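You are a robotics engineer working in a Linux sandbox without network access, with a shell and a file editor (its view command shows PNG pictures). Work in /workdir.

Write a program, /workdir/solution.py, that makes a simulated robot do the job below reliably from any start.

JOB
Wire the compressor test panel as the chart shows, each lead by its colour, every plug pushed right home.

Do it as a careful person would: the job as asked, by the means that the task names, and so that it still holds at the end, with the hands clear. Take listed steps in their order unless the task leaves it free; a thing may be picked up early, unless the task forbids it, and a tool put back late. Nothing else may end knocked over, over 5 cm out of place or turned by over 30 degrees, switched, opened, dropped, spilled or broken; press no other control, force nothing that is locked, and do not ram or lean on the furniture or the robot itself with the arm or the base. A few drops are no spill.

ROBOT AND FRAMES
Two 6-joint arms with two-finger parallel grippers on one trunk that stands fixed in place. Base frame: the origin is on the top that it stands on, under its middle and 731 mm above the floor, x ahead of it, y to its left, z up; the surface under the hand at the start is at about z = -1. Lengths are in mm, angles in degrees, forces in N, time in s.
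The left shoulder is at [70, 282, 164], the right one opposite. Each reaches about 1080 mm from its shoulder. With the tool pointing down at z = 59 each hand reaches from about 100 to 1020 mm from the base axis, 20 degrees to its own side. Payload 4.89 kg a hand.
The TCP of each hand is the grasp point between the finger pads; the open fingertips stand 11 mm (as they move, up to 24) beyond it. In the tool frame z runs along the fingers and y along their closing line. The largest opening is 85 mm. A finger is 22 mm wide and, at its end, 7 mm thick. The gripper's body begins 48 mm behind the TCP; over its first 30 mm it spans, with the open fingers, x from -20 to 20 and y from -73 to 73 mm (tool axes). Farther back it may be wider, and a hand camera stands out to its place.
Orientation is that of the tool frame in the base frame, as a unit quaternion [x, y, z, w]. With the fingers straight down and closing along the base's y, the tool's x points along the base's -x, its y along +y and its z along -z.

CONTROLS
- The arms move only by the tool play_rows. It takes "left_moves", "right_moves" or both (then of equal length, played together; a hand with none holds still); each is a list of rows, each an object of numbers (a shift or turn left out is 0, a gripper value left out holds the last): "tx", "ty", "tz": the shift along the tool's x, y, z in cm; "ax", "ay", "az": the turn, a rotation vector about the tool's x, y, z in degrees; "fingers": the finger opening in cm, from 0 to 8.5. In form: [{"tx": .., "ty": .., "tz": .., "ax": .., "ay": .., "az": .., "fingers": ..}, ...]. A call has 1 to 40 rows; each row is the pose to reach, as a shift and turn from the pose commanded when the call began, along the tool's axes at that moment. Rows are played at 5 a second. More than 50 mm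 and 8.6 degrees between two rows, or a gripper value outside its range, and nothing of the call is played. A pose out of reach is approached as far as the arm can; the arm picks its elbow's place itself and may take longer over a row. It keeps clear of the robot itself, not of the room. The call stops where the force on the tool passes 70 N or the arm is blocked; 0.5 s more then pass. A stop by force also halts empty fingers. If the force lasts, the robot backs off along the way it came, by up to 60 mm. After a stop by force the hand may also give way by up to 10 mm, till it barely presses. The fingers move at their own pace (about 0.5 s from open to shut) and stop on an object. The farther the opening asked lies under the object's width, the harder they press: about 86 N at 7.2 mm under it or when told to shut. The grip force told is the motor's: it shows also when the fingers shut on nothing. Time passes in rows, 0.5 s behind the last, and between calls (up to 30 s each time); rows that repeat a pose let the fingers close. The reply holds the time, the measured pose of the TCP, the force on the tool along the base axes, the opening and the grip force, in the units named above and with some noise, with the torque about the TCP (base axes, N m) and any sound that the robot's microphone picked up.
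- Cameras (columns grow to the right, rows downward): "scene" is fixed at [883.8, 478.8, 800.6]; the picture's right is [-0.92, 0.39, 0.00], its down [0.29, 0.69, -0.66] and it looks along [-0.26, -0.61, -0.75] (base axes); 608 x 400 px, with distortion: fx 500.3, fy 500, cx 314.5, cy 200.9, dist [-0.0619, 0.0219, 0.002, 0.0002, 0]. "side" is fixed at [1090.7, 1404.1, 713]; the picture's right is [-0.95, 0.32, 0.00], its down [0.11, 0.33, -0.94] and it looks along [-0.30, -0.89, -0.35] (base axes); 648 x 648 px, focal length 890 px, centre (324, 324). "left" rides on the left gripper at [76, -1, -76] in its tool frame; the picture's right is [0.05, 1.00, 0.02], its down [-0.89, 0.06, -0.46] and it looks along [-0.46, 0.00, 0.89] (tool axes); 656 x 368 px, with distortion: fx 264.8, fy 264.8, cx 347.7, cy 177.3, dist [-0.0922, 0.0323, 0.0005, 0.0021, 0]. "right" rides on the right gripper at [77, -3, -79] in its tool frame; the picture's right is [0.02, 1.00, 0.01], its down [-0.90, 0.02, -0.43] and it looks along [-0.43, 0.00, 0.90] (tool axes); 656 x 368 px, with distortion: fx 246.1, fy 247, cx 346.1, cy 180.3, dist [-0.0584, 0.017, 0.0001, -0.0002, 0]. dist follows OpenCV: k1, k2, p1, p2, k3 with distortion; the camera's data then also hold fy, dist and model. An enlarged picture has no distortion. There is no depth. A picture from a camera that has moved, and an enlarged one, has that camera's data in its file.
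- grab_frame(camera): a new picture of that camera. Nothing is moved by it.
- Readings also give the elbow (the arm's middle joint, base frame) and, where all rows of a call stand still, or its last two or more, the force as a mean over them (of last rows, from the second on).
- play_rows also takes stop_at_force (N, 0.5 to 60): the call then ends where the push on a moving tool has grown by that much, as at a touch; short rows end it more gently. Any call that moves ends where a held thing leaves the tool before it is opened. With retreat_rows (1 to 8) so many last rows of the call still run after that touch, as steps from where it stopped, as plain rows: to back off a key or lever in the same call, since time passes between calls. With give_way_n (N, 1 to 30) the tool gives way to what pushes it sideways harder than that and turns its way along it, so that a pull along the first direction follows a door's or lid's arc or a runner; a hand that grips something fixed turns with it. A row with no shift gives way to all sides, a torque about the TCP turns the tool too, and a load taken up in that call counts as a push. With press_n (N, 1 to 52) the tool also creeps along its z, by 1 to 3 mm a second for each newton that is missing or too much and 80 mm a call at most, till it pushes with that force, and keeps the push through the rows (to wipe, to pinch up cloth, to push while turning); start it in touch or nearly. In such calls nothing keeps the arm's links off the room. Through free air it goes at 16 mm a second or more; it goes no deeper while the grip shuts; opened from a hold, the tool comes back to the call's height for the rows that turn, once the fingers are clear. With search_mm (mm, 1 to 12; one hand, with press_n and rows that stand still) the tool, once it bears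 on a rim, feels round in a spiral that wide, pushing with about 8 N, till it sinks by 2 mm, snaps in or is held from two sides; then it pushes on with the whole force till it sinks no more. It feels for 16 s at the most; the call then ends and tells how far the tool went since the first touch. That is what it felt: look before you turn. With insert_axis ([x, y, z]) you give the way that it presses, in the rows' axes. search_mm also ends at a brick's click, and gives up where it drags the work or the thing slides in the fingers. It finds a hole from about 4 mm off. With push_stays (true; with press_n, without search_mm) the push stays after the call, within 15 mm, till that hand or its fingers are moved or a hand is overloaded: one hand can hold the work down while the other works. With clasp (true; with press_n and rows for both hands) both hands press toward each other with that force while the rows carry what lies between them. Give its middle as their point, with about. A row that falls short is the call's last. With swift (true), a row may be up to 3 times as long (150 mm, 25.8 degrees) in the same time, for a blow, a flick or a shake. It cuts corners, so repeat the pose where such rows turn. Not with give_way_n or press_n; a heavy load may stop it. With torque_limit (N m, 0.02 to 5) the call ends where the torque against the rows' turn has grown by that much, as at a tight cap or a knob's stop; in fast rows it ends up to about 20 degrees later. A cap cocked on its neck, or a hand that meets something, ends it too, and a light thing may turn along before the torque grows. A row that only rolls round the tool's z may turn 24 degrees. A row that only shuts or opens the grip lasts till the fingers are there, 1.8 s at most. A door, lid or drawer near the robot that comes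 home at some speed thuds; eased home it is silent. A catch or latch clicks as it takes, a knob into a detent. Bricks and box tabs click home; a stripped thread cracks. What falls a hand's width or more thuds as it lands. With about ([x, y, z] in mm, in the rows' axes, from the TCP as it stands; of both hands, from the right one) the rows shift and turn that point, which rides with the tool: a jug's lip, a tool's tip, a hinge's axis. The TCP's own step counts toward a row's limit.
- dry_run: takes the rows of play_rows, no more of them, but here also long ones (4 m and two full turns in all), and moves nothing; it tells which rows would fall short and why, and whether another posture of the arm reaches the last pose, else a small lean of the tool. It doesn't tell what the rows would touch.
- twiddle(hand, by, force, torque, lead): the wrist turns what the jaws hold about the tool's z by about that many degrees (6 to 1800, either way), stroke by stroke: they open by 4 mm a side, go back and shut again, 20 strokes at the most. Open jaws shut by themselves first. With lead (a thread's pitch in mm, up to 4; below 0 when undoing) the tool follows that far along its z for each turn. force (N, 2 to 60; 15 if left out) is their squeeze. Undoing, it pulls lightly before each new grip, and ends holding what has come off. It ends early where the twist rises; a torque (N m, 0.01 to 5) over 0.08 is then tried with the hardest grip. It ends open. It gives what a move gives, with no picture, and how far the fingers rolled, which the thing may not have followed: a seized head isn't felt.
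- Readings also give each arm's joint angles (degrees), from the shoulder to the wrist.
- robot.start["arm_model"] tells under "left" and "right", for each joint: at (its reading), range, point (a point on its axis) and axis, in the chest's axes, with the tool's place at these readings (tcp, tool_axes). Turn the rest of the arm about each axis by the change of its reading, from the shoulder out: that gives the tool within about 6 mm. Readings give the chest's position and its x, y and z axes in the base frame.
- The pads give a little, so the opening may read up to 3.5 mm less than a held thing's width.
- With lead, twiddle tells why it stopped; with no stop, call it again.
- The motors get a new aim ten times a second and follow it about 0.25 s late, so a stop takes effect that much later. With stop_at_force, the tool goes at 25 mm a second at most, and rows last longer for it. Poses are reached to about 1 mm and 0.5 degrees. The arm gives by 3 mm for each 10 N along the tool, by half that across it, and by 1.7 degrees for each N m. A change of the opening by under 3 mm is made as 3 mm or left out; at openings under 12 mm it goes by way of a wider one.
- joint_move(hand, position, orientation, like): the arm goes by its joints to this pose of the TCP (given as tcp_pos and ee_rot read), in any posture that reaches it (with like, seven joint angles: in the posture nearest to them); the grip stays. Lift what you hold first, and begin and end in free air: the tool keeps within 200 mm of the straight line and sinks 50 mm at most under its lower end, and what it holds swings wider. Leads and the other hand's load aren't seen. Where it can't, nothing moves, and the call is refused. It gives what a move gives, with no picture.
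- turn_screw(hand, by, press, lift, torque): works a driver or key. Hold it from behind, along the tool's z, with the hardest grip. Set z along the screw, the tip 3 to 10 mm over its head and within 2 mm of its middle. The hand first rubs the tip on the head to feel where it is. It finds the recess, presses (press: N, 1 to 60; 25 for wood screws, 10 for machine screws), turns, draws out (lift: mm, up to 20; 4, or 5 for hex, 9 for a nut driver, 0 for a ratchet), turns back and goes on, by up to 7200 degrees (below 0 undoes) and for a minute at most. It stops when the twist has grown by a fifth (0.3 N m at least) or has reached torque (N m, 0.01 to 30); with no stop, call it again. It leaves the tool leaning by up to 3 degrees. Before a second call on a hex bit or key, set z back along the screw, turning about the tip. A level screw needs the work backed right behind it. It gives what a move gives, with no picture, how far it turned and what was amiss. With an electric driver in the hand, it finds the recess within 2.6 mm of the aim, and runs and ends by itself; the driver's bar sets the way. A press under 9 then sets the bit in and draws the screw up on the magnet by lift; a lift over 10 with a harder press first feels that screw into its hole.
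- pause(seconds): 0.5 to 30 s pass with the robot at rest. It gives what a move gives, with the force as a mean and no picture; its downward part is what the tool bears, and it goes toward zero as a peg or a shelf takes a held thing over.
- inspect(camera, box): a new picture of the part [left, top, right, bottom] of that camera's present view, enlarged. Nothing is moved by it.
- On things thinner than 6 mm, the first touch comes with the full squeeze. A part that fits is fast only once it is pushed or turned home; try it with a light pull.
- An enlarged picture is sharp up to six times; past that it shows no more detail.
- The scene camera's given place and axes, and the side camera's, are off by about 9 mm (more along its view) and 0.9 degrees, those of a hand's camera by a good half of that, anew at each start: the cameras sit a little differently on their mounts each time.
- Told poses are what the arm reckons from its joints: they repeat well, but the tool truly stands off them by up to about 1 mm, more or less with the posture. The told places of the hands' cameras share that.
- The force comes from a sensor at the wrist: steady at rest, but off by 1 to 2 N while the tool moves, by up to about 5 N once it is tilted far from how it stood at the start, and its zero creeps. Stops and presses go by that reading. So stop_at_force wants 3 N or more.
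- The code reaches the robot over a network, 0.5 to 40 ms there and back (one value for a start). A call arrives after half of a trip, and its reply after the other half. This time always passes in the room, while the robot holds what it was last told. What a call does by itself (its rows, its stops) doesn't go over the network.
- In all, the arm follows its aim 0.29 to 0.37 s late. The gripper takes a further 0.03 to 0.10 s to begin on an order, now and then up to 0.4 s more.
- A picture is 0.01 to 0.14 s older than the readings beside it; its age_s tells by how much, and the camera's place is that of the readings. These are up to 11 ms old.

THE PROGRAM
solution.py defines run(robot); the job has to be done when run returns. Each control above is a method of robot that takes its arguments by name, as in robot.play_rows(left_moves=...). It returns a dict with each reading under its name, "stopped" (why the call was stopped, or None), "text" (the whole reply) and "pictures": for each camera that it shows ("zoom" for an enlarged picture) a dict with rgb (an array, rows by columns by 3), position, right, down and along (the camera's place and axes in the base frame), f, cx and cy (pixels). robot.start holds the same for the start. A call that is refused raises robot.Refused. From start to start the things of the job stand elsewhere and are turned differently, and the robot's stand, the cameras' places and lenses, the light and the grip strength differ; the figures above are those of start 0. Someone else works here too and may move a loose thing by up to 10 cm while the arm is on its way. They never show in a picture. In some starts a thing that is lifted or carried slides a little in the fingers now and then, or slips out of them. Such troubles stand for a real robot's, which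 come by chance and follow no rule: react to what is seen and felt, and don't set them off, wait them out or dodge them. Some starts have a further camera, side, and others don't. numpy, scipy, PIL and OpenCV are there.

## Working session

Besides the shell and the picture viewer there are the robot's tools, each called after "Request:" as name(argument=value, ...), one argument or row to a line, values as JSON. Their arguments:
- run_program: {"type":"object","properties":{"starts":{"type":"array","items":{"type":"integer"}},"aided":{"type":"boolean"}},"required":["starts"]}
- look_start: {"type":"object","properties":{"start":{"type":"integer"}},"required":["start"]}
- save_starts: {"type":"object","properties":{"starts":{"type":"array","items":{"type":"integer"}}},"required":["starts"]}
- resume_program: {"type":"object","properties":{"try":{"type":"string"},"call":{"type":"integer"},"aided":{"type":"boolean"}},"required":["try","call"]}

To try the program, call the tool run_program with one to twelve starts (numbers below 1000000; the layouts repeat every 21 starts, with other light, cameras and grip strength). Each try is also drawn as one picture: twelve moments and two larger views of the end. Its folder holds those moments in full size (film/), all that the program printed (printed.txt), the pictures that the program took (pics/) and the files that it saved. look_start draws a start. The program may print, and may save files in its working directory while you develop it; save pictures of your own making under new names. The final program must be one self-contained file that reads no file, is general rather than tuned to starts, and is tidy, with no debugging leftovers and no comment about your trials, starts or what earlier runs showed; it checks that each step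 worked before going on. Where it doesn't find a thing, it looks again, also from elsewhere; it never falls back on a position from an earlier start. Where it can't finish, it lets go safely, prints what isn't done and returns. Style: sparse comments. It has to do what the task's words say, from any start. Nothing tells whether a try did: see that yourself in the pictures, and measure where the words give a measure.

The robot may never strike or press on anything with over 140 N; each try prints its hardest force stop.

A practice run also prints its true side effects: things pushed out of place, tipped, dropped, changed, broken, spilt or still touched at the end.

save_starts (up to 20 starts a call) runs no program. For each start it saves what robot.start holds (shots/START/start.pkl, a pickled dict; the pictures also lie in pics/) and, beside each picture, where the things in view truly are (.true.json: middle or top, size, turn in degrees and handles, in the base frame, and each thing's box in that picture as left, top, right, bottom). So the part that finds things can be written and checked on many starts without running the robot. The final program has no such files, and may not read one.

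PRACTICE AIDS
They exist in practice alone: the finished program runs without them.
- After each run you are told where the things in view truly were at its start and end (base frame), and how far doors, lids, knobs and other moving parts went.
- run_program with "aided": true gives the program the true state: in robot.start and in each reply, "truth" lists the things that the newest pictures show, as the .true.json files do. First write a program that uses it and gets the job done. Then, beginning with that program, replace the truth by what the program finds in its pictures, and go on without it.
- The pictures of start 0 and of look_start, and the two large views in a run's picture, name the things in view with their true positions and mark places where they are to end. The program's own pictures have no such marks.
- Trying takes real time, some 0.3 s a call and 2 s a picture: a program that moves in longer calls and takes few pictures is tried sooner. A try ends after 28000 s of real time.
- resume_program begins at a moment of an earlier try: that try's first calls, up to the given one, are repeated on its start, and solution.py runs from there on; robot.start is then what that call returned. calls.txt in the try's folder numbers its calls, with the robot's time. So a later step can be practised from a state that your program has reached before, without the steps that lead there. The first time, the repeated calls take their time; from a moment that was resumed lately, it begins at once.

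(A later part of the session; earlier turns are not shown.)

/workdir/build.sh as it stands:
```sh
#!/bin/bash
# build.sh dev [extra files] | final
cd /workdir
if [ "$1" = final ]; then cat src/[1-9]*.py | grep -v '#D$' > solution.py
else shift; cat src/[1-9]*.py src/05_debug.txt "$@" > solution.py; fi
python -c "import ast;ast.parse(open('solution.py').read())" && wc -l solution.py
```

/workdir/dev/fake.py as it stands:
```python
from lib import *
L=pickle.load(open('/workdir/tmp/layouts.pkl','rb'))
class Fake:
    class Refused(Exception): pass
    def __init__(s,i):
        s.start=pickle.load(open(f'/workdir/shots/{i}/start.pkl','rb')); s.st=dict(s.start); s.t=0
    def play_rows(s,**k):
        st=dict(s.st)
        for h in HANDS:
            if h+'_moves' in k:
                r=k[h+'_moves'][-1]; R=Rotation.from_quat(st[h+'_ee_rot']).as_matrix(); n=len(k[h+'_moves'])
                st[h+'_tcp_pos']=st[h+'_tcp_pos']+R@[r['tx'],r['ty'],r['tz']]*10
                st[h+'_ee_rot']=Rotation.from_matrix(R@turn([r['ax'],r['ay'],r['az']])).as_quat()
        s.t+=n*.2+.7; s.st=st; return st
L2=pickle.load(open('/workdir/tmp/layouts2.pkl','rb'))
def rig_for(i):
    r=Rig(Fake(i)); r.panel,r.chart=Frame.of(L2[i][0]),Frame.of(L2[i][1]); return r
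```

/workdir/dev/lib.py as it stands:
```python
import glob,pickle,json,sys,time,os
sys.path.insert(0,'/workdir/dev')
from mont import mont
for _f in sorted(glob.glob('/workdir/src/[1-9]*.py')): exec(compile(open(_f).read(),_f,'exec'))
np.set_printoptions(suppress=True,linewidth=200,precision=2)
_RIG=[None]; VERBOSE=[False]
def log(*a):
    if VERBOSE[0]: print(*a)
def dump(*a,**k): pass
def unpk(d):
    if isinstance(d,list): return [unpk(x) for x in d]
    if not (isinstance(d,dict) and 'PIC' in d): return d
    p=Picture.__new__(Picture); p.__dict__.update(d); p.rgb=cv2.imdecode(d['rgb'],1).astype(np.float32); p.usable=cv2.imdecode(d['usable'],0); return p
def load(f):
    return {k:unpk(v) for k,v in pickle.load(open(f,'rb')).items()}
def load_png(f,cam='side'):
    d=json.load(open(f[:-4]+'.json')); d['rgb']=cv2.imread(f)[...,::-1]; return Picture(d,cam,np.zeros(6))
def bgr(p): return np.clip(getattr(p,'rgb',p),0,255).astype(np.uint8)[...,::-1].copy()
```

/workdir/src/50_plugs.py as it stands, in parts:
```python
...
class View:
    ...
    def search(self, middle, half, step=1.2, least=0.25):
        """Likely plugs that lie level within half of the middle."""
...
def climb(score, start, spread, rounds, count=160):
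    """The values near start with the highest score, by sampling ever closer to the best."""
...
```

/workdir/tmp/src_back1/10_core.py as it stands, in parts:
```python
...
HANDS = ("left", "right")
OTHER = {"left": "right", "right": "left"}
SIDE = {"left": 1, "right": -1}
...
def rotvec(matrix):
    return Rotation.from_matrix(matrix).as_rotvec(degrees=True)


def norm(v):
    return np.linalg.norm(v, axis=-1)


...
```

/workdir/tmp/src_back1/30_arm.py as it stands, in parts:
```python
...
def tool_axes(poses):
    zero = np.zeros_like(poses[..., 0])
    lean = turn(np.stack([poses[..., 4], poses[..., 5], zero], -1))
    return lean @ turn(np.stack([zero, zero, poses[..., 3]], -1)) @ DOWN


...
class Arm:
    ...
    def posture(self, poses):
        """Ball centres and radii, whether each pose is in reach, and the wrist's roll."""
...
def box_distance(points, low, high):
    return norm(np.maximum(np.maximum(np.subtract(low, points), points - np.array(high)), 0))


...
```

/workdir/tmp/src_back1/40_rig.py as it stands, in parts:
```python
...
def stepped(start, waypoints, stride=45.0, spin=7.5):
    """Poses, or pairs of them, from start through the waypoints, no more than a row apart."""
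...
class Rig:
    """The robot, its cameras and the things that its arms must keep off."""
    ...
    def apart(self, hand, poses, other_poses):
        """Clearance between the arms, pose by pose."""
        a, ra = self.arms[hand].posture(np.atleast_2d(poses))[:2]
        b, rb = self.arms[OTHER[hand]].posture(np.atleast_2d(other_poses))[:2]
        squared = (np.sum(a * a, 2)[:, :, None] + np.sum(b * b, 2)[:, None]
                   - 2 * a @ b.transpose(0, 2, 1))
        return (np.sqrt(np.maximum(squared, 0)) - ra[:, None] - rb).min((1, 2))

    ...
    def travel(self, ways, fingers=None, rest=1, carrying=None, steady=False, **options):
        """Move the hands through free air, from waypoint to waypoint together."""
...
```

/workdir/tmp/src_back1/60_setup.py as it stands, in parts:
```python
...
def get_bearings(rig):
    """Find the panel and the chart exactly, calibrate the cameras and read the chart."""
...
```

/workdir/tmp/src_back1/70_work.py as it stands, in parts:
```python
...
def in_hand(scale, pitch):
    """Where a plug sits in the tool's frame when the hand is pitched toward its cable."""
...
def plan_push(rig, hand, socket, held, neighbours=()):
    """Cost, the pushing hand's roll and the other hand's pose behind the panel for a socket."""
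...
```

```bash
cd /workdir/dev && cat > main_trunk.py <<'EOF'


def run(robot):
    rig = Rig(robot)
    get_bearings(rig)
    g = np.random.default_rng(1); out = []
    for hand in HANDS:
        other = OTHER[hand]
        rig.travel({hand: [np.array([450, SIDE[hand] * 150, 380, 0, 0, 0.])], other: [np.array([330, SIDE[other] * 560, 380, 0, 0, 0.])]})
        start = rig.aim[hand]; axes = tool_axes(start); n = 0
        while n < 220:
            goal = g.uniform([40, -220, 65, -70, -45, -50], [300, 220, 330, 70, 45, 10])
            goal[2] = 65 + (goal[2] - 65) * g.random()
            part = stepped(start, [goal + [150, 0, 60, 0, 0, 0], goal], 45)
            part = np.r_[part[:-4], stepped(part[-5], [goal], 9)]
            if len(part) > 40 or not rig.arms[hand].posture(part)[2].all() or rig.apart(hand, part, rig.aim[other]).min() < 0: continue
            values = np.c_[(part[:, :3] - start[:3]) @ axes / 10, rotvec(axes.T @ tool_axes(part))]
            r = robot.dry_run(**{hand + '_moves': [dict(zip(("tx", "ty", "tz", "ax", "ay", "az"), row)) for row in values.round(4).tolist()]})
            out.append((hand, part, r['text'])); n += 1
    pickle.dump(out, open('trunk.pkl', 'wb'))
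EOF
cd .. && ./build.sh dev dev/main_trunk.py && grep -n "lying_at\|laid(\|BOARD_\|fit_plug\|find_plugs\|close_plug" src/*.py | cut -c1-170; cat src/60_setup.py
```

```text
1991 solution.py
src/20_marks.py:13:BOARD_HALF, BOARD_THICKNESS = 203.0, 11.0
src/50_plugs.py:164:def lying_at(panel, x, y):
src/50_plugs.py:166:    drop = BOARD_THICKNESS if abs(y) > BOARD_HALF * panel.scale else 0
src/50_plugs.py:170:def fit_plug(guess, source, views, panel):
src/50_plugs.py:175:    rest = (lying_at(panel, *panel.local(guess.centre)[:2]) - guess.centre)[2]
src/50_plugs.py:200:def find_plugs(views, panel, known):
src/50_plugs.py:203:               for guess in view.search(lying_at(panel, x, y), 80)]
src/50_plugs.py:212:            plugs.append(fit_plug(guess, view, views, panel))
src/50_plugs.py:220:def close_plug(views, panel, plug):
src/50_plugs.py:223:    for view, middle in zip(views, (lying_at(panel, *panel.local(plug.centre)[:2]), plug.centre)):
src/50_plugs.py:225:        found += [fit_plug(guess, view, views, panel) for guess in [plug] + guesses[:3]]
src/70_work.py:39:def laid(panel, x, y, yaw=0):
src/70_work.py:40:    return Plug(None, lying_at(panel, x, y), panel.axes @ rot("z", yaw) @ -OUT)
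src/70_work.py:186:    poses = np.concatenate([offsets + np.r_[lying_at(rig.panel, x, y) + UP * z, 0, 0, 0] for x, y, z in points])
src/75_plan.py:22:        spots = np.array([lying_at(panel, 95, y) for y in LANES])
src/75_plan.py:24:        self.ground = (120 * nearness(np.abs(LANES), BOARD_HALF * panel.scale + np.array([-8, 12]), 22)
src/75_plan.py:28:            grasps = np.array([[grasp_pose(laid(panel, x, y + dy, yaw), held) for y in LANES]
src/80_job.py:106:        found = find_plugs(self.views, self.rig.panel, self.seats())
src/80_job.py:182:            pose = grasp_pose(laid(rig.panel, x + dx, y + dy, yaw), in_hand(self.scale, 0) if tilt else held)
src/80_job.py:201:        plug = close_plug(views, rig.panel, first.plug)
src/80_job.py:207:            piece.centre = lying_at(rig.panel, *rig.panel.local(piece.centre)[:2])
src/80_job.py:446:                lowest = lying_at(rig.panel, x, y)[2] + FINGERTIP - DEPTH


# ------------------------------------------------------- getting bearings

PANEL_DOUBT = np.array([30, 30, 15, 10, 0.1])
CHART_DOUBT = np.array([40, 40, 15, 10, 0.008])
MOUNT_DOUBT = np.array([4, 4, 4, 0.5, 0.5, 0.5])
OVERHEAD = ((70, 110, 290), (75, 60, -35), 0)
ASIDE = ((70, 260, 190), (-10, 90, 20), -65)
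FACING = ((170, 170, 170), (-20, 80, 20), -155)
READING = ((110, 150, 250), (-240, 40, 130), -160)
INKS = np.array([(-1, 0, -0.2), (-0.7, 1, 0.9), (-0.1, 0, 0.9), (-0.6, -0.9, -1), (0.3, 0, -0.2)])


def chart_corners(chart):
    return chart.drawn([ACROSS * y + CHART_DOWN * v for y in (-220, 220) for v in (-5, 150)])


def panel_corners(panel, low, high):
    return panel.drawn([(x, y, z) for x, z in ((-40, PANEL_TOP), (5, -12)) for y in (low, high)])


def locate_chart(pictures, panel):
    guesses = [Frame(panel.at([x, 0, 215]), panel.yaw + yaw)
               for x in range(-420, -140, 25) for yaw in range(-24, 25, 6)]
    _, chart = max((sweep(p, CHART_LABELS, guesses, 2.5, (220, 35)) for p in pictures),
                   key=lambda match: match[0])
    fits = [fit_frame([p], CHART_LABELS, chart, CHART_DOUBT, (22, 8)) for p in pictures]
    chart, agreeing = max(fits, key=lambda fit: fit[1])
    return chart if agreeing >= 6 else None


def locate_panel(pictures, guess, scales):
    guesses = [Frame(guess.origin, guess.yaw + yaw, scale)
               for yaw in np.arange(-15, 15.1, 1.5) for scale in scales]
    score, panel = max((sweep(p, PANEL_LABELS, guesses, 1.3, (110, 100)) for p in pictures),
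                       key=lambda match: match[0])
    return panel if score > 0.25 else None


def wire_ink(picture, frame, terminal):
    """Colour of the wire under a terminal's dot against the paper; None if it is hidden."""
    middle = frame.drawn(ACROSS * SOCKET_Y[terminal] * CHART_PITCH + CHART_DOWN * 127)
    patch, seen = picture.sample(grid(middle, frame.axes @ ACROSS, frame.axes @ CHART_DOWN, 25, 45))
    profile = np.median(patch[-18:-4], 0)
    paper = np.linspace(profile[:4].mean(0), profile[-4:].mean(0), 25) + 1
    inks = profile / paper
    column = 8 + int(np.argmax(np.convolve(norm(inks - 1), np.ones(5), "same")[8:17]))
    dot = patch[3:11, column - 2:column + 3].mean((1, 2)).min() / paper.mean()
    even = norm(inks[np.abs(np.arange(25) - column) > 5] - 1).max() < 0.25
    return inks[column - 1:column + 2].mean(0) if seen.all() and even and dot < 0.8 else None


def read_chart(pictures, chart):
    """The colour of the wire that leaves each terminal, or None if unsure."""
    fits = [fit_frame([picture], CHART_LABELS, chart, CHART_DOUBT, (22, 6)) for picture in pictures]
    wiring = []
    for terminal in range(len(TERMINALS)):
        inks = [wire_ink(picture, frame, terminal)
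                for picture, (frame, agreeing) in zip(pictures, fits) if agreeing >= 6]
        tints = np.array([OPPONENT @ np.log(ink + 0.01) for ink in inks if ink is not None])
        if not len(tints):
            return None
        tint = np.average(tints, 0, norm(tints))
        wiring.append(COLOURS[norm(np.tanh(tint / [0.5, 0.3, 0.15]) - INKS).argmin()])
    return wiring if all(wiring.count(colour) in (0, 2) for colour in COLOURS) else None


def calibrate(rig, panel_views, chart_views):
    """Fit the panel, the chart and the cameras' mounts to pictures from several sides."""
    cameras = list(rig.fix)
    prior = np.r_[rig.panel.vector(), rig.chart.vector(), np.zeros(6 * len(cameras))]
    doubt = np.concatenate([PANEL_DOUBT, CHART_DOUBT]
                           + [MOUNT_DOUBT * (1 if camera in HANDS else 2) for camera in cameras])
    for marks, reach in ((PANEL_LABELS, 14), (PANEL_LABELS + SOCKETS, 5)):
        seen = [(0, sightings(p, marks, rig.panel, reach * (1 if p.camera in HANDS else 2)))
                for p in panel_views]
        seen += [(1, sightings(p, CHART_LABELS, rig.chart, 2.5 * reach)) for p in chart_views]

        def residuals(v):
            frames, fix = (Frame.of(v[:5]), Frame.of(v[5:10])), dict(zip(cameras, v[10:].reshape(-1, 6)))
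            return np.concatenate([misses(s, frames[k], fix[s[0].camera]) / (0.4, 1.2)[k] for k, s in seen]
                                  + [(v - prior) / doubt])

        start = np.concatenate([rig.panel.vector(), rig.chart.vector(), *rig.fix.values()])
        fit = least_squares(residuals, start, loss="soft_l1", x_scale=doubt, max_nfev=40)
        rig.panel, rig.chart = Frame.of(fit.x[:5]), Frame.of(fit.x[5:10])
        for camera, fix in zip(cameras, fit.x[10:].reshape(-1, 6)):
            rig.fix[camera][:] = fix
    errors = {hand: np.concatenate([misses(s, rig.panel) for k, s in seen if not k and s[0].camera == hand])
              for hand in HANDS}
    return all(np.sum(norm(e.reshape(-1, 2)) < 1.5) >= max(12, 0.35 * len(e)) for e in errors.values())


def take_posts(rig, post, outward=None):
    """Bring both cameras near (eye, target, yaw), given in the panel's frame for the left one."""
    chosen = {}
    shifts = np.array(list(itertools.product((0, -40, -80, -130, -180, 50), (0, -40, 40, 90, -90),
                                             (0, 50, 100), (0, 25, -25))))
    for hand in ("right", "left"):
        mirror = np.array([1, SIDE[hand], 1])
        (eye, target), yaw = post[:2] + ACROSS * (outward[hand] if outward else 0), post[2]
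        poses = rig.camera_poses(hand, rig.panel.at((eye + shifts[:, :3]) * mirror),
                                 rig.panel.at((target + shifts[:, :3] * ACROSS / 2) * mirror),
                                 rig.panel.yaw + SIDE[hand] * (yaw + shifts[:, 3]))
        best, _ = rig.choose(hand, poses, norm(shifts * [0.2, 0.2, 0.2, 1.5]), chosen.values(), -10, 30)
        if best is None:
            raise Failed(f"no place to look from for the {hand} hand")
        chosen[hand] = poses[best]
    rig.travel({hand: [pose] for hand, pose in chosen.items()}, dict.fromkeys(HANDS, 0), rest=2)


def draw_back(rig):
    """Lift both hands toward their shoulders, which tips the arms away from the work."""
    rows = {}
    for hand in HANDS:
        pose = rig.aim[hand]
        out = pose[:2] - rig.arms[hand].base[:2]
        rise = max(380 - pose[2], 50)
        back = unit(out) * np.clip(norm(out) - 420, 0, 150)
        rows[hand] = stepped(pose, [pose + np.r_[-back * 0.4, rise * 0.8, 0, 0, 0],
                                    pose + np.r_[-back, rise, 0, 0, 0]])
    rig.play(rows)


def first_bearings(rig):
    """Rough places of the panel and the chart, from the fixed cameras; returns the chart's pictures."""
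    pictures = [rig.first["scene"]]
    for last_try in (False, True):
        rig.panel = find_board(pictures)
        if rig.panel:
            guess = Frame(rig.panel.at([-270, 0, 215]), rig.panel.yaw, 1.5)
            views = [rig.shoot(camera, chart_corners(guess)) for camera in rig.fixed_cameras]
            rig.chart = locate_chart(views, rig.panel)
            if rig.chart:
                return views
        if last_try:
            raise Failed("the panel and its chart were not found")
        draw_back(rig)
        pictures = [rig.shoot(camera) for camera in rig.first]


def get_bearings(rig):
    """Find the panel and the chart exactly, calibrate the cameras and read the chart."""
    chart_views = first_bearings(rig)
    log('rough', rig.panel.vector(), rig.chart.vector())  #D
    for _ in range(2):
        panel_views = []
        for post in (OVERHEAD, ASIDE, FACING):
            take_posts(rig, post)
            if post is OVERHEAD:
                rig.panel = locate_panel([rig.shoot(hand) for hand in HANDS], rig.panel,
                                         np.arange(1.0, 1.36, 0.025)) or rig.panel
            panel_views += [rig.shoot(hand, panel_corners(rig.panel, *SIDE[hand] * np.array(span)))
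                            for hand in HANDS for span in ((15, 175), (-100, 40))]
        take_posts(rig, READING)
        panel_views.append(rig.shoot("scene", panel_corners(rig.panel, -200, 200)))
        fresh = [rig.shoot(camera, chart_corners(rig.chart)) for camera in ("scene", *HANDS)]
        rig.chart = locate_chart(fresh, rig.panel) or rig.chart
        dump('setup', cal=panel_views, cp=chart_views + fresh, panel=rig.panel.vector(), chart=rig.chart.vector())  #D
        calibrated = calibrate(rig, panel_views, fresh)
        wiring = read_chart(chart_views + fresh, rig.chart)
        log('cal', calibrated, rig.panel.vector(), rig.chart.vector(), wiring)  #D
        if calibrated and wiring:
            return wiring
    raise Failed("the chart could not be read" if calibrated else "the panel could not be measured")
```

Request:
run_program(
  starts=[48],
  aided=true,
)

```text
start 48: the program ran to its end; ended at 29 s after 467 calls; force stops 0; side effects: none; picture: runs/026_start48/film.png
truly, at the start (base frame, mm): black test lead middle [436.0, 174.0, 8.0]; black bullet plug middle [405.0, 75.0, 12.0], turned 171.0 degrees; black bullet plug middle [356.0, 119.0, 12.0], turned 130.0 degrees; red test lead middle [554.0, -122.0, 8.0]; red bullet plug middle [473.0, -185.0, 12.0], turned 89.0 degrees; red bullet plug middle [460.0, -135.0, 12.0], turned 129.0 degrees; yellow test lead middle [331.0, 249.0, 5.0]; yellow bullet plug middle [337.0, 160.0, 12.0], turned 159.0 degrees; yellow bullet plug middle [247.0, 163.0, 12.0], turned 138.0 degrees; blue test lead middle [490.0, -9.0, 8.0]; blue bullet plug middle [471.0, -69.0, 12.0], turned 135.0 degrees; blue bullet plug middle [399.0, -92.0, 12.0], turned 170.0 degrees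; white test lead middle [464.0, 47.0, 8.0]; white bullet plug middle [393.0, -27.0, 12.0], turned 123.0 degrees; white bullet plug middle [360.0, 64.0, 12.0], turned 70.0 degrees; compressor test panel middle [303.0, -60.0, 43.0], turned 123.0 degrees
truly, at the end (base frame, mm): black test lead middle [436.0, 174.0, 8.0]; black bullet plug middle [405.0, 75.0, 12.0], turned 171.0 degrees; black bullet plug middle [356.0, 119.0, 12.0], turned 130.0 degrees; red test lead middle [554.0, -122.0, 8.0]; red bullet plug middle [473.0, -185.0, 12.0], turned 89.0 degrees; red bullet plug middle [460.0, -135.0, 12.0], turned 129.0 degrees; yellow test lead middle [331.0, 249.0, 5.0]; yellow bullet plug middle [337.0, 160.0, 12.0], turned 159.0 degrees; yellow bullet plug middle [247.0, 163.0, 12.0], turned 138.0 degrees; blue test lead middle [490.0, -9.0, 8.0]; blue bullet plug middle [471.0, -69.0, 12.0], turned 135.0 degrees; blue bullet plug middle [399.0, -92.0, 12.0], turned 170.0 degrees; white test lead middle [464.0, 47.0, 8.0]; white bullet plug middle [393.0, -27.0, 12.0], turned 123.0 degrees; white bullet plug middle [360.0, 64.0, 12.0], turned 70.0 degrees; compressor test panel middle [303.0, -60.0, 43.0], turned 123.0 degrees
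```

```bash
cd /workdir && ./build.sh dev; cd dev && cat > t_trunk.py <<'EOF'
from fake import *
import re
D=pickle.load(open('/workdir/runs/026_start48/trunk.pkl','rb')); r=rig_for(6)
print(Counter(re.sub(r'[-\d.]+','#',t)[:110] for h,p,t in D).most_common(8))
free=[];hit=[]
for h,p,t in D:
    m=re.search(r'row (\d+): ([^;)]*)',t)
    b,rad=r.arms[h].posture(p)[:2]
    if not m: free+=list(b[-12:])
    elif 'body' in m.group(2):
        k=int(m.group(1))-1; free+=list(b[max(k-8,0):k]); hit.append((h,b[k],p[k]))
print(len(free),len(hit)); free=np.array(free)
pickle.dump((free,hit,rad),open('/workdir/tmp/trunk.pkl','wb'))
for z in (40,100,160,220,280,340,400):
    print('z',z)
    for x in (120,90,60,30,0):
        print(' %4d'%x,''.join('.' if (norm(free-[x,y,z])-rad).min()<0 else '#' for y in range(-240,241,15)))
EOF
python t_trunk.py
```

```text
1971 solution.py
[('every row is in reach', 349), ("left hand would fall short: row #, #, # (row #: the arm would meet the robot's body; short by # mm and # degre", 7), ("right hand would fall short: row # (row #: the arm would meet the robot's body; short by # mm and # degrees; n", 7), ("left hand would fall short: row #, #, #, #, #, #, #, # (row #: the arm would meet the robot's body; short by #", 6), ("left hand would fall short: row #, # (row #: the arm would meet the robot's body; short by # mm and # degrees;", 5), ("right hand would fall short: row #, #, #, #, #, # (row #: the arm would meet the robot's body; short by # mm a", 5), ("left hand would fall short: row #, #, #, #, #, #, #, #, #, #, # (row #: the arm would meet the robot's body; s", 4), ("left hand would fall short: row # (row #: the arm would meet the robot's body; short by # mm and # degrees; no", 4)]
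4844 82
z 40
  120 ################...##############
   90 #############.#....##############
   60 ################..###############
   30 #################################
    0 #################################
z 100
  120 ###..............................
   90 ####............................#
   60 ####...........................##
   30 #####.........................###
    0 ####.........#####.####.......###
z 160
  120 .................................
   90 .................................
   60 .................................
   30 .................................
    0 .................................
z 220
  120 .................................
   90 .................................
   60 .................................
   30 .................................
    0 .................................
z 280
  120 .................................
   90 .................................
   60 .................................
   30 .................................
    0 .................................
z 340
  120 .................................
   90 .................................
   60 .................................
   30 .................................
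    0 .................................
z 400
  120 .................................
   90 .................................
   60 .................................
   30 .................................
    0 .................................
```

```bash
cd /workdir/dev && cat > t_x.py <<'EOF'
from fake import *
free,hit,rad=pickle.load(open('/workdir/tmp/trunk.pkl','rb')); r=rig_for(6)
H=np.array([h[1] for h in hit]); print(len(rad), r.arms['left'].base)
# indices: 0-3 base,4-6 collar,7-14 upper,15-17,18-21 elbow,22-23,24-32 fore,33-37 w1,38-42 w2,43 wrist,44-58 housings,59- hand
def gaps(B,I,J):
    g=norm(B[:,I,None]-B[:,None,J])-rad[I][:,None]-rad[J]
    return g.reshape(len(B),-1).min(1),[(I[k//len(J)],J[k%len(J)]) for k in g.reshape(len(B),-1).argmin(1)]
prox=list(range(0,15)); hand=list(range(59,len(rad))); wr=list(range(33,44))
for name,I,J in (('wrist-prox',wr,prox),('hand-prox',hand,prox),('hand-fore',hand,list(range(24,33))),('hand0-fore',hand[:6]+hand[8:],list(range(24,33)))):
    gh,ij=gaps(H,I,J); gf,_=gaps(free,I,J)
    print(name,'hit',np.percentile(gh,[0,10,25,50,75,90,100]),'free',np.percentile(gf,[0,1,5,25]),Counter(ij).most_common(4))
a=gaps(H,wr+hand,prox)[0]; b=gaps(H,hand[:6]+hand[8:],list(range(24,33)))[0]
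for h,x,y in zip(hit,a,b):
    if x>5: print(h[0],h[2].round(),round(x),round(y))
P=r.panel
for h in HANDS:
    c,roll,back=plan_push(r,OTHER[h],9,in_hand(P.scale,0)); B=r.arms[h].posture(back[None])[0]; print(h,back.round(),gaps(B,wr+hand,prox),gaps(B,hand,list(range(24,33))))
EOF
python t_x.py | cut -c1-220 | head -50
```

```text
77 [ 59.9 420.3 163.9]
wrist-prox hit [ 82.11 114.16 177.83 218.47 236.99 255.63 271.35] free [ 36.87  51.59  80.59 146.56] [((38, 6), 35), ((38, 10), 14), ((38, 12), 12), ((38, 11), 11)]
hand-prox hit [114.72 187.69 234.1  269.78 300.75 322.97 361.71] free [ 65.97  95.91 129.32 202.08] [((66, 14), 18), ((59, 6), 10), ((66, 13), 9), ((66, 12), 6)]
hand-fore hit [20.79 43.33 51.61 59.31 69.52 71.58 73.13] free [20.83 31.72 42.5  61.07] [((63, 32), 18), ((64, 32), 17), ((61, 32), 17), ((65, 32), 14)]
hand0-fore hit [20.79 43.33 51.61 59.79 70.54 79.65 90.96] free [20.83 31.72 42.5  62.1 ] [((64, 32), 40), ((63, 32), 18), ((61, 32), 17), ((59, 32), 4)]
left [127. -20.  95. -14. -27. -34.] 100 65
left [162.  -8. 258. -11.   8. -49.] 240 43
left [195. -46. 109. -33.  -7. -44.] 179 53
left [  69. -131.  138.  -26.  -17.  -15.] 229 74
left [153. 178.  92. -28.  45. -34.] 161 51
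left [147.  77. 165. -48.  41. -41.] 236 49
left [ 119. -100.  214.   43.  -21.  -33.] 218 63
left [145.  -3. 189.  -3.   4. -37.] 214 55
left [140.  18. 137. -21.  43. -40.] 271 51
left [103. -93. 198. -67. -30. -31.] 181 66
left [187. -82. 140.  34. -13. -45.] 202 51
left [ 91.  -7. 113.   6.   9. -12.] 222 73
left [ 77. -24.  70.   6.  11. -15.] 226 71
left [  58. -161.   96.   15.  -26.   -8.] 219 81
left [ 217. -135.  132.  -68.   -6.  -47.] 247 39
left [ 104. -125.  128.   53.  -15.  -22.] 227 70
left [ 73.  46. 101. -40.  39. -13.] 257 70
left [ 98. -56. 139. -28. -16. -14.] 181 77
left [ 79.  54. 225.  70.   9. -26.] 229 64
left [ 52. -87. 137. -47. -12.   1.] 216 86
left [ 135. -104.  150.   -2.  -27.  -34.] 183 64
left [180. 108.  93.  66.  32. -41.] 188 35
left [128.  63. 164.  34.  40. -36.] 257 46
left [117. -71. 106. -28. -16. -22.] 178 71
left [135.  -2.  85.  12.  21. -30.] 235 60
left [ 121. -116.   89.   66.  -24.  -27.] 189 69
left [ 84.  92.  85.  63.   0. -23.] 100 67
left [142. 102. 111.   1.  11. -41.] 128 50
left [122. -11.  76.  37. -22. -34.] 100 63
left [ 98. 142. 139. -56.  42. -25.] 180 62
left [ 212. -195.  130.  -55.  -22.  -47.] 258 54
left [ 130. -210.  160.  -64.  -40.  -25.] 235 73
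left [ 203. -143.  155.  -62.  -27.  -46.] 222 54
left [ 49. -32. 122.  63.   9.  -9.] 238 76
left [170.  78. 151.   2.  41. -47.] 242 38
left [139.  24. 139. -29.  -2. -35.] 157 59
left [216. 126.  71.  54.  29. -47.] 139 22
left [147. -10. 126.  11. -38. -45.] 83 57
left [155. -94.  73.  43. -13. -33.] 198 63
left [ 194. -162.  134.   39.   -9.  -41.] 256 51
left [127.  40.  83.  48.  -8. -37.] 102 53
left [ 79. -65.  96. -33. -13.   1.] 187 86
left [168. -82. 154.  17.   3. -39.] 242 54
left [ 139. -123.  165.  -39.  -28.  -34.] 200 65
left [ 198. -195.  198.  -12.  -27.  -44.] 255 58
```

```bash
cd /workdir/dev && python - <<'EOF'
s=open('t_trunk.py').read()
s=s.replace("k=int(m.group(1))-1;","k=int(re.search(r'row (\\d+)',t).group(1))-1;").replace("print(Counter(re.sub(r'[-\\d.]+','#',t)[:110] for h,p,t in D).most_common(8))","print([t for h,p,t in D if 'body' in t][:2])").replace("(120,90,60,30,0)","(90,60,45,30,15,0,-30)")
open('t_trunk.py','w').write(s)
EOF
python t_trunk.py
```

```text
["left hand would fall short: row 25, 26 (row 25: the arm would meet the robot's body; short by 9.0 mm and 0.0 degrees; no clear posture reaches the last pose from here; it does with the tool turned by [-12.0, 1.0, -9.0] degrees about the base axes)", "left hand would fall short: row 15, 16, 17, 18, 19, 20, 21, 22, 23, 24, 25 (row 15: the arm would meet the robot's body; short by 7.0 mm and 0.0 degrees; no clear posture reaches the last pose from here; it does with the tool turned by [-20.0, 7.0, -21.0] degrees about the base axes)"]
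4844 82
z 40
   90 #############.#....##############
   60 ################..###############
   45 ################..###############
   30 #################################
   15 #################################
    0 #################################
  -30 #################################
z 100
   90 ####............................#
   60 ####...........................##
   45 #####..........................##
   30 #####.........................###
   15 #####.........###.............###
    0 ####.........#####.####.......###
  -30 #####......##############.....###
z 160
   90 .................................
   60 .................................
   45 .................................
   30 .................................
   15 .................................
    0 .................................
  -30 ...............####..##..........
z 220
   90 .................................
   60 .................................
   45 .................................
   30 .................................
   15 .................................
    0 .................................
  -30 ...............####..............
z 280
   90 .................................
   60 .................................
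   45 .................................
   30 .................................
   15 .................................
    0 .................................
  -30 .................#...............
z 340
   90 .................................
   60 .................................
   45 .................................
   30 .................................
   15 .................................
    0 .................................
  -30 .................................
z 400
   90 .................................
   60 .................................
   45 .................................
   30 .................................
   15 .................................
    0 .................................
  -30 .................................
```

```bash
cd /workdir/dev && cat > t_x.py <<'EOF'
from fake import *
free,hit,rad=pickle.load(open('/workdir/tmp/trunk.pkl','rb')); r=rig_for(6)
H=np.array([h[1] for h in hit])
I=np.r_[24:44,59:77]
def ext(B):
    x=np.where(np.abs(B[:,I,1])<260,B[:,I,0]-rad[I],500); k=x.argmin(1)
    return x.min(1),B[:,I][range(len(B)),k],I[k]
xh,ph,ih=ext(H); xf,pf,_=ext(free)
print(np.percentile(xh,[0,10,25,50,75,90,100]),np.percentile(xf,[0,.5,1,2,5,25]))
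for k in np.argsort(-xh)[:14]: print('hit',xh[k].round(),ph[k].round(),ih[k],hit[k][0])
for k in np.argsort(xf)[:60:6]: print('free',xf[k].round(),pf[k].round())
def score(v):
    out=[]
    for x,y,z0,z1 in v:
        g=lambda B:(box_distance(B[:,I],(-300,-y,z0),(x,y,z1))-rad[I]).min(1)
        out.append(-np.sum(np.clip(g(H),0,30))-np.sum(np.clip(-g(free[xf<30]),0,30)))
    return np.array(out)
for s in ((-30,100,0,500),(-20,60,200,600),(-40,200,100,700)):
    v,sc=climb(score,s,(20,50,80,80),12); print(v,sc)
x,y,z0,z1=v; g=lambda B:(box_distance(B[:,I],(-300,-y,z0),(x,y,z1))-rad[I]).min(1)
print(np.sort(g(H))[::-6],np.sort(g(free))[:60:6])
EOF
python t_x.py | cut -c1-220 | head -50
```

```text
[-98.13 -72.73 -58.01 -43.86 -30.15 -24.45  11.66] [-131.18  -96.73  -79.91  -66.72  -47.47    3.21]
hit 12.0 [ 56.  -5. 124.] 38 right
hit -10.0 [ 34. -10. 161.] 38 right
hit -11.0 [ 14.  -4. 178.] 59 right
hit -12.0 [ 32. -13. 162.] 38 right
hit -16.0 [  9.   1. 185.] 59 right
hit -16.0 [  9.   3. 187.] 59 left
hit -18.0 [ 26. -14. 202.] 38 right
hit -20.0 [ 24.   4. 235.] 38 right
hit -24.0 [ 20. -25. 218.] 38 right
hit -25.0 [ 19. -22. 205.] 38 left
hit -27.0 [ 17.  27. 253.] 38 right
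hit -27.0 [  17. -183.  197.] 38 right
hit -27.0 [ -2. -29. 165.] 59 right
hit -28.0 [ 16.  -8. 267.] 38 left
free -131.0 [-86. -75. 367.]
free -114.0 [-69. -76. 298.]
free -106.0 [-61. -75. 377.]
free -102.0 [ -57. -121.  392.]
free -97.0 [ -52. -170.  450.]
free -90.0 [ -45. -184.  371.]
free -87.0 [ -43. -242.  390.]
free -84.0 [ -40. -244.  354.]
free -80.0 [ -36. -257.  408.]
free -78.0 [ -34. -230.  346.]
[-21.04  16.67 100.96 271.94] -555.3365196169995
[ 10.95 -38.47 116.5  506.74] -875.5207245512321
[ 36.94 -41.87 123.58 702.24] -849.2883862895729
[52.53 33.1  24.49 16.26 10.24  8.65  7.34  6.04  4.64  2.5   1.71  0.78 -0.28 -1.66] [-2.69 -1.8  -1.66 -1.33 -0.89 -0.7  -0.5  -0.34 -0.26 -0.16]
```

```bash
cd /workdir/dev && cat > t_x.py <<'EOF'
from fake import *
from scipy.spatial import cKDTree
free,hit,rad=pickle.load(open('/workdir/tmp/trunk.pkl','rb')); r=rig_for(6)
H=np.array([h[1] for h in hit])
G=np.array(list(itertools.product(range(-400,80,10),range(-500,501,10),range(0,700,10))),float); T=cKDTree(G)
isfree=np.zeros(len(G),bool)
for j in range(len(rad)):
    c=free[:,j]; c=c[c[:,0]<150]; c=np.unique((c/4).round(),axis=0)*4
    for l in T.query_ball_point(c,rad[j]+3): isfree[l]=True
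S=[set(i for j in range(len(rad)) for i in T.query_ball_point(h[j],rad[j]+12) if not isfree[i]) for h in H]
print(sum(not s for s in S),len(S))
S=[s for s in S if s]
while S:
    i,n=Counter(i for s in S for i in s).most_common(1)[0]; print(G[i],n); S=[s for s in S if i not in s]
    if n<2: print(len(S)); break
EOF
python t_x.py | cut -c1-220 | head -50
```

```text
0 82
[ 40. 410. 100.] 47
[  40. -470.  120.] 35
```

View /workdir/start0/pics/000_side.png

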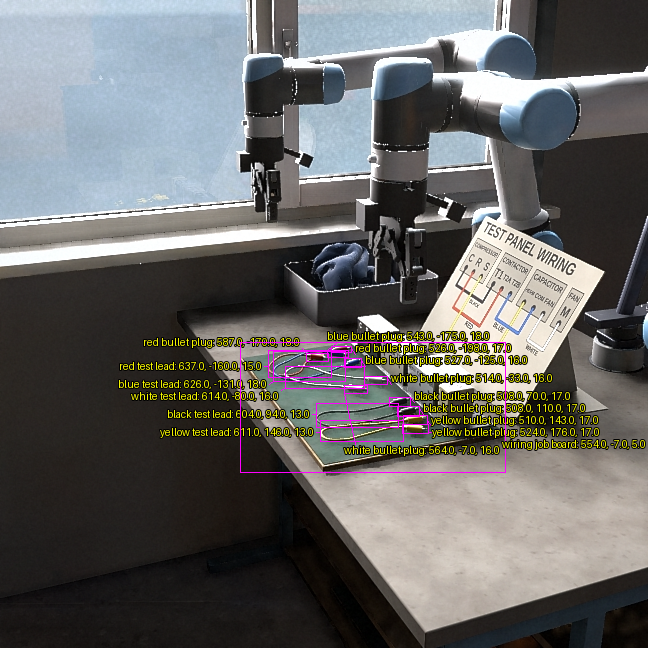

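```bash
cd /workdir/dev && sed -i 's/for j in range(len(rad)) for i in T/for j in np.r_[24:44,59:77] for i in T/; s/range(-500,501,10)/range(-250,251,10)/' t_x.py && cat >> t_x.py <<'EOF'
I=np.r_[24:44,59:77]
F=free[(free[:,I,0]-rad[I]).min(1)<40][:,I]; HH=H[:,I]
def g(B,v):
    a,b=np.array([v[0],v[1],80]),np.array([v[2],v[3],v[4]]); t=np.clip((B-a)@(b-a)/((b-a)@(b-a)),0,1)
    return (norm(B-a-t[...,None]*(b-a))-rad[I]).min(1)-v[5]
def score(V): return np.array([-np.sum(np.clip(g(HH,v),0,30))-np.sum(np.clip(-g(F,v),0,30)) for v in V])
v,sc=climb(score,(-20,0,-150,0,500,25),(15,5,40,10,80,10),14); print(v,sc)
print(np.sort(g(HH,v))[::-6],np.sort(g(F,v))[:60:6])
EOF
python t_x.py | cut -c1-220 | head -50
```

```text
0 82
[-30.   0. 260.] 27
[-10.  10. 180.] 20
[-50.   0. 330.] 13
[-20.   0. 210.] 8
[-60. 110. 230.] 5
[-60. -10. 400.] 4
[  0.  60. 110.] 2
[-20. -10. 140.] 2
[40. 20. 80.] 1
0
[   2.69    0.74 -118.92    3.25  605.65   12.17] -47.35086677239242
[ 8.58  2.41  0.1  -0.56 -2.19 -3.13 -3.62 -4.17 -4.71 -5.44 -6.59 -7.07 -7.58 -9.12] [-4.16 -0.39 -0.05  0.3   1.09  1.66  2.73  3.06  3.37  3.6 ]
```

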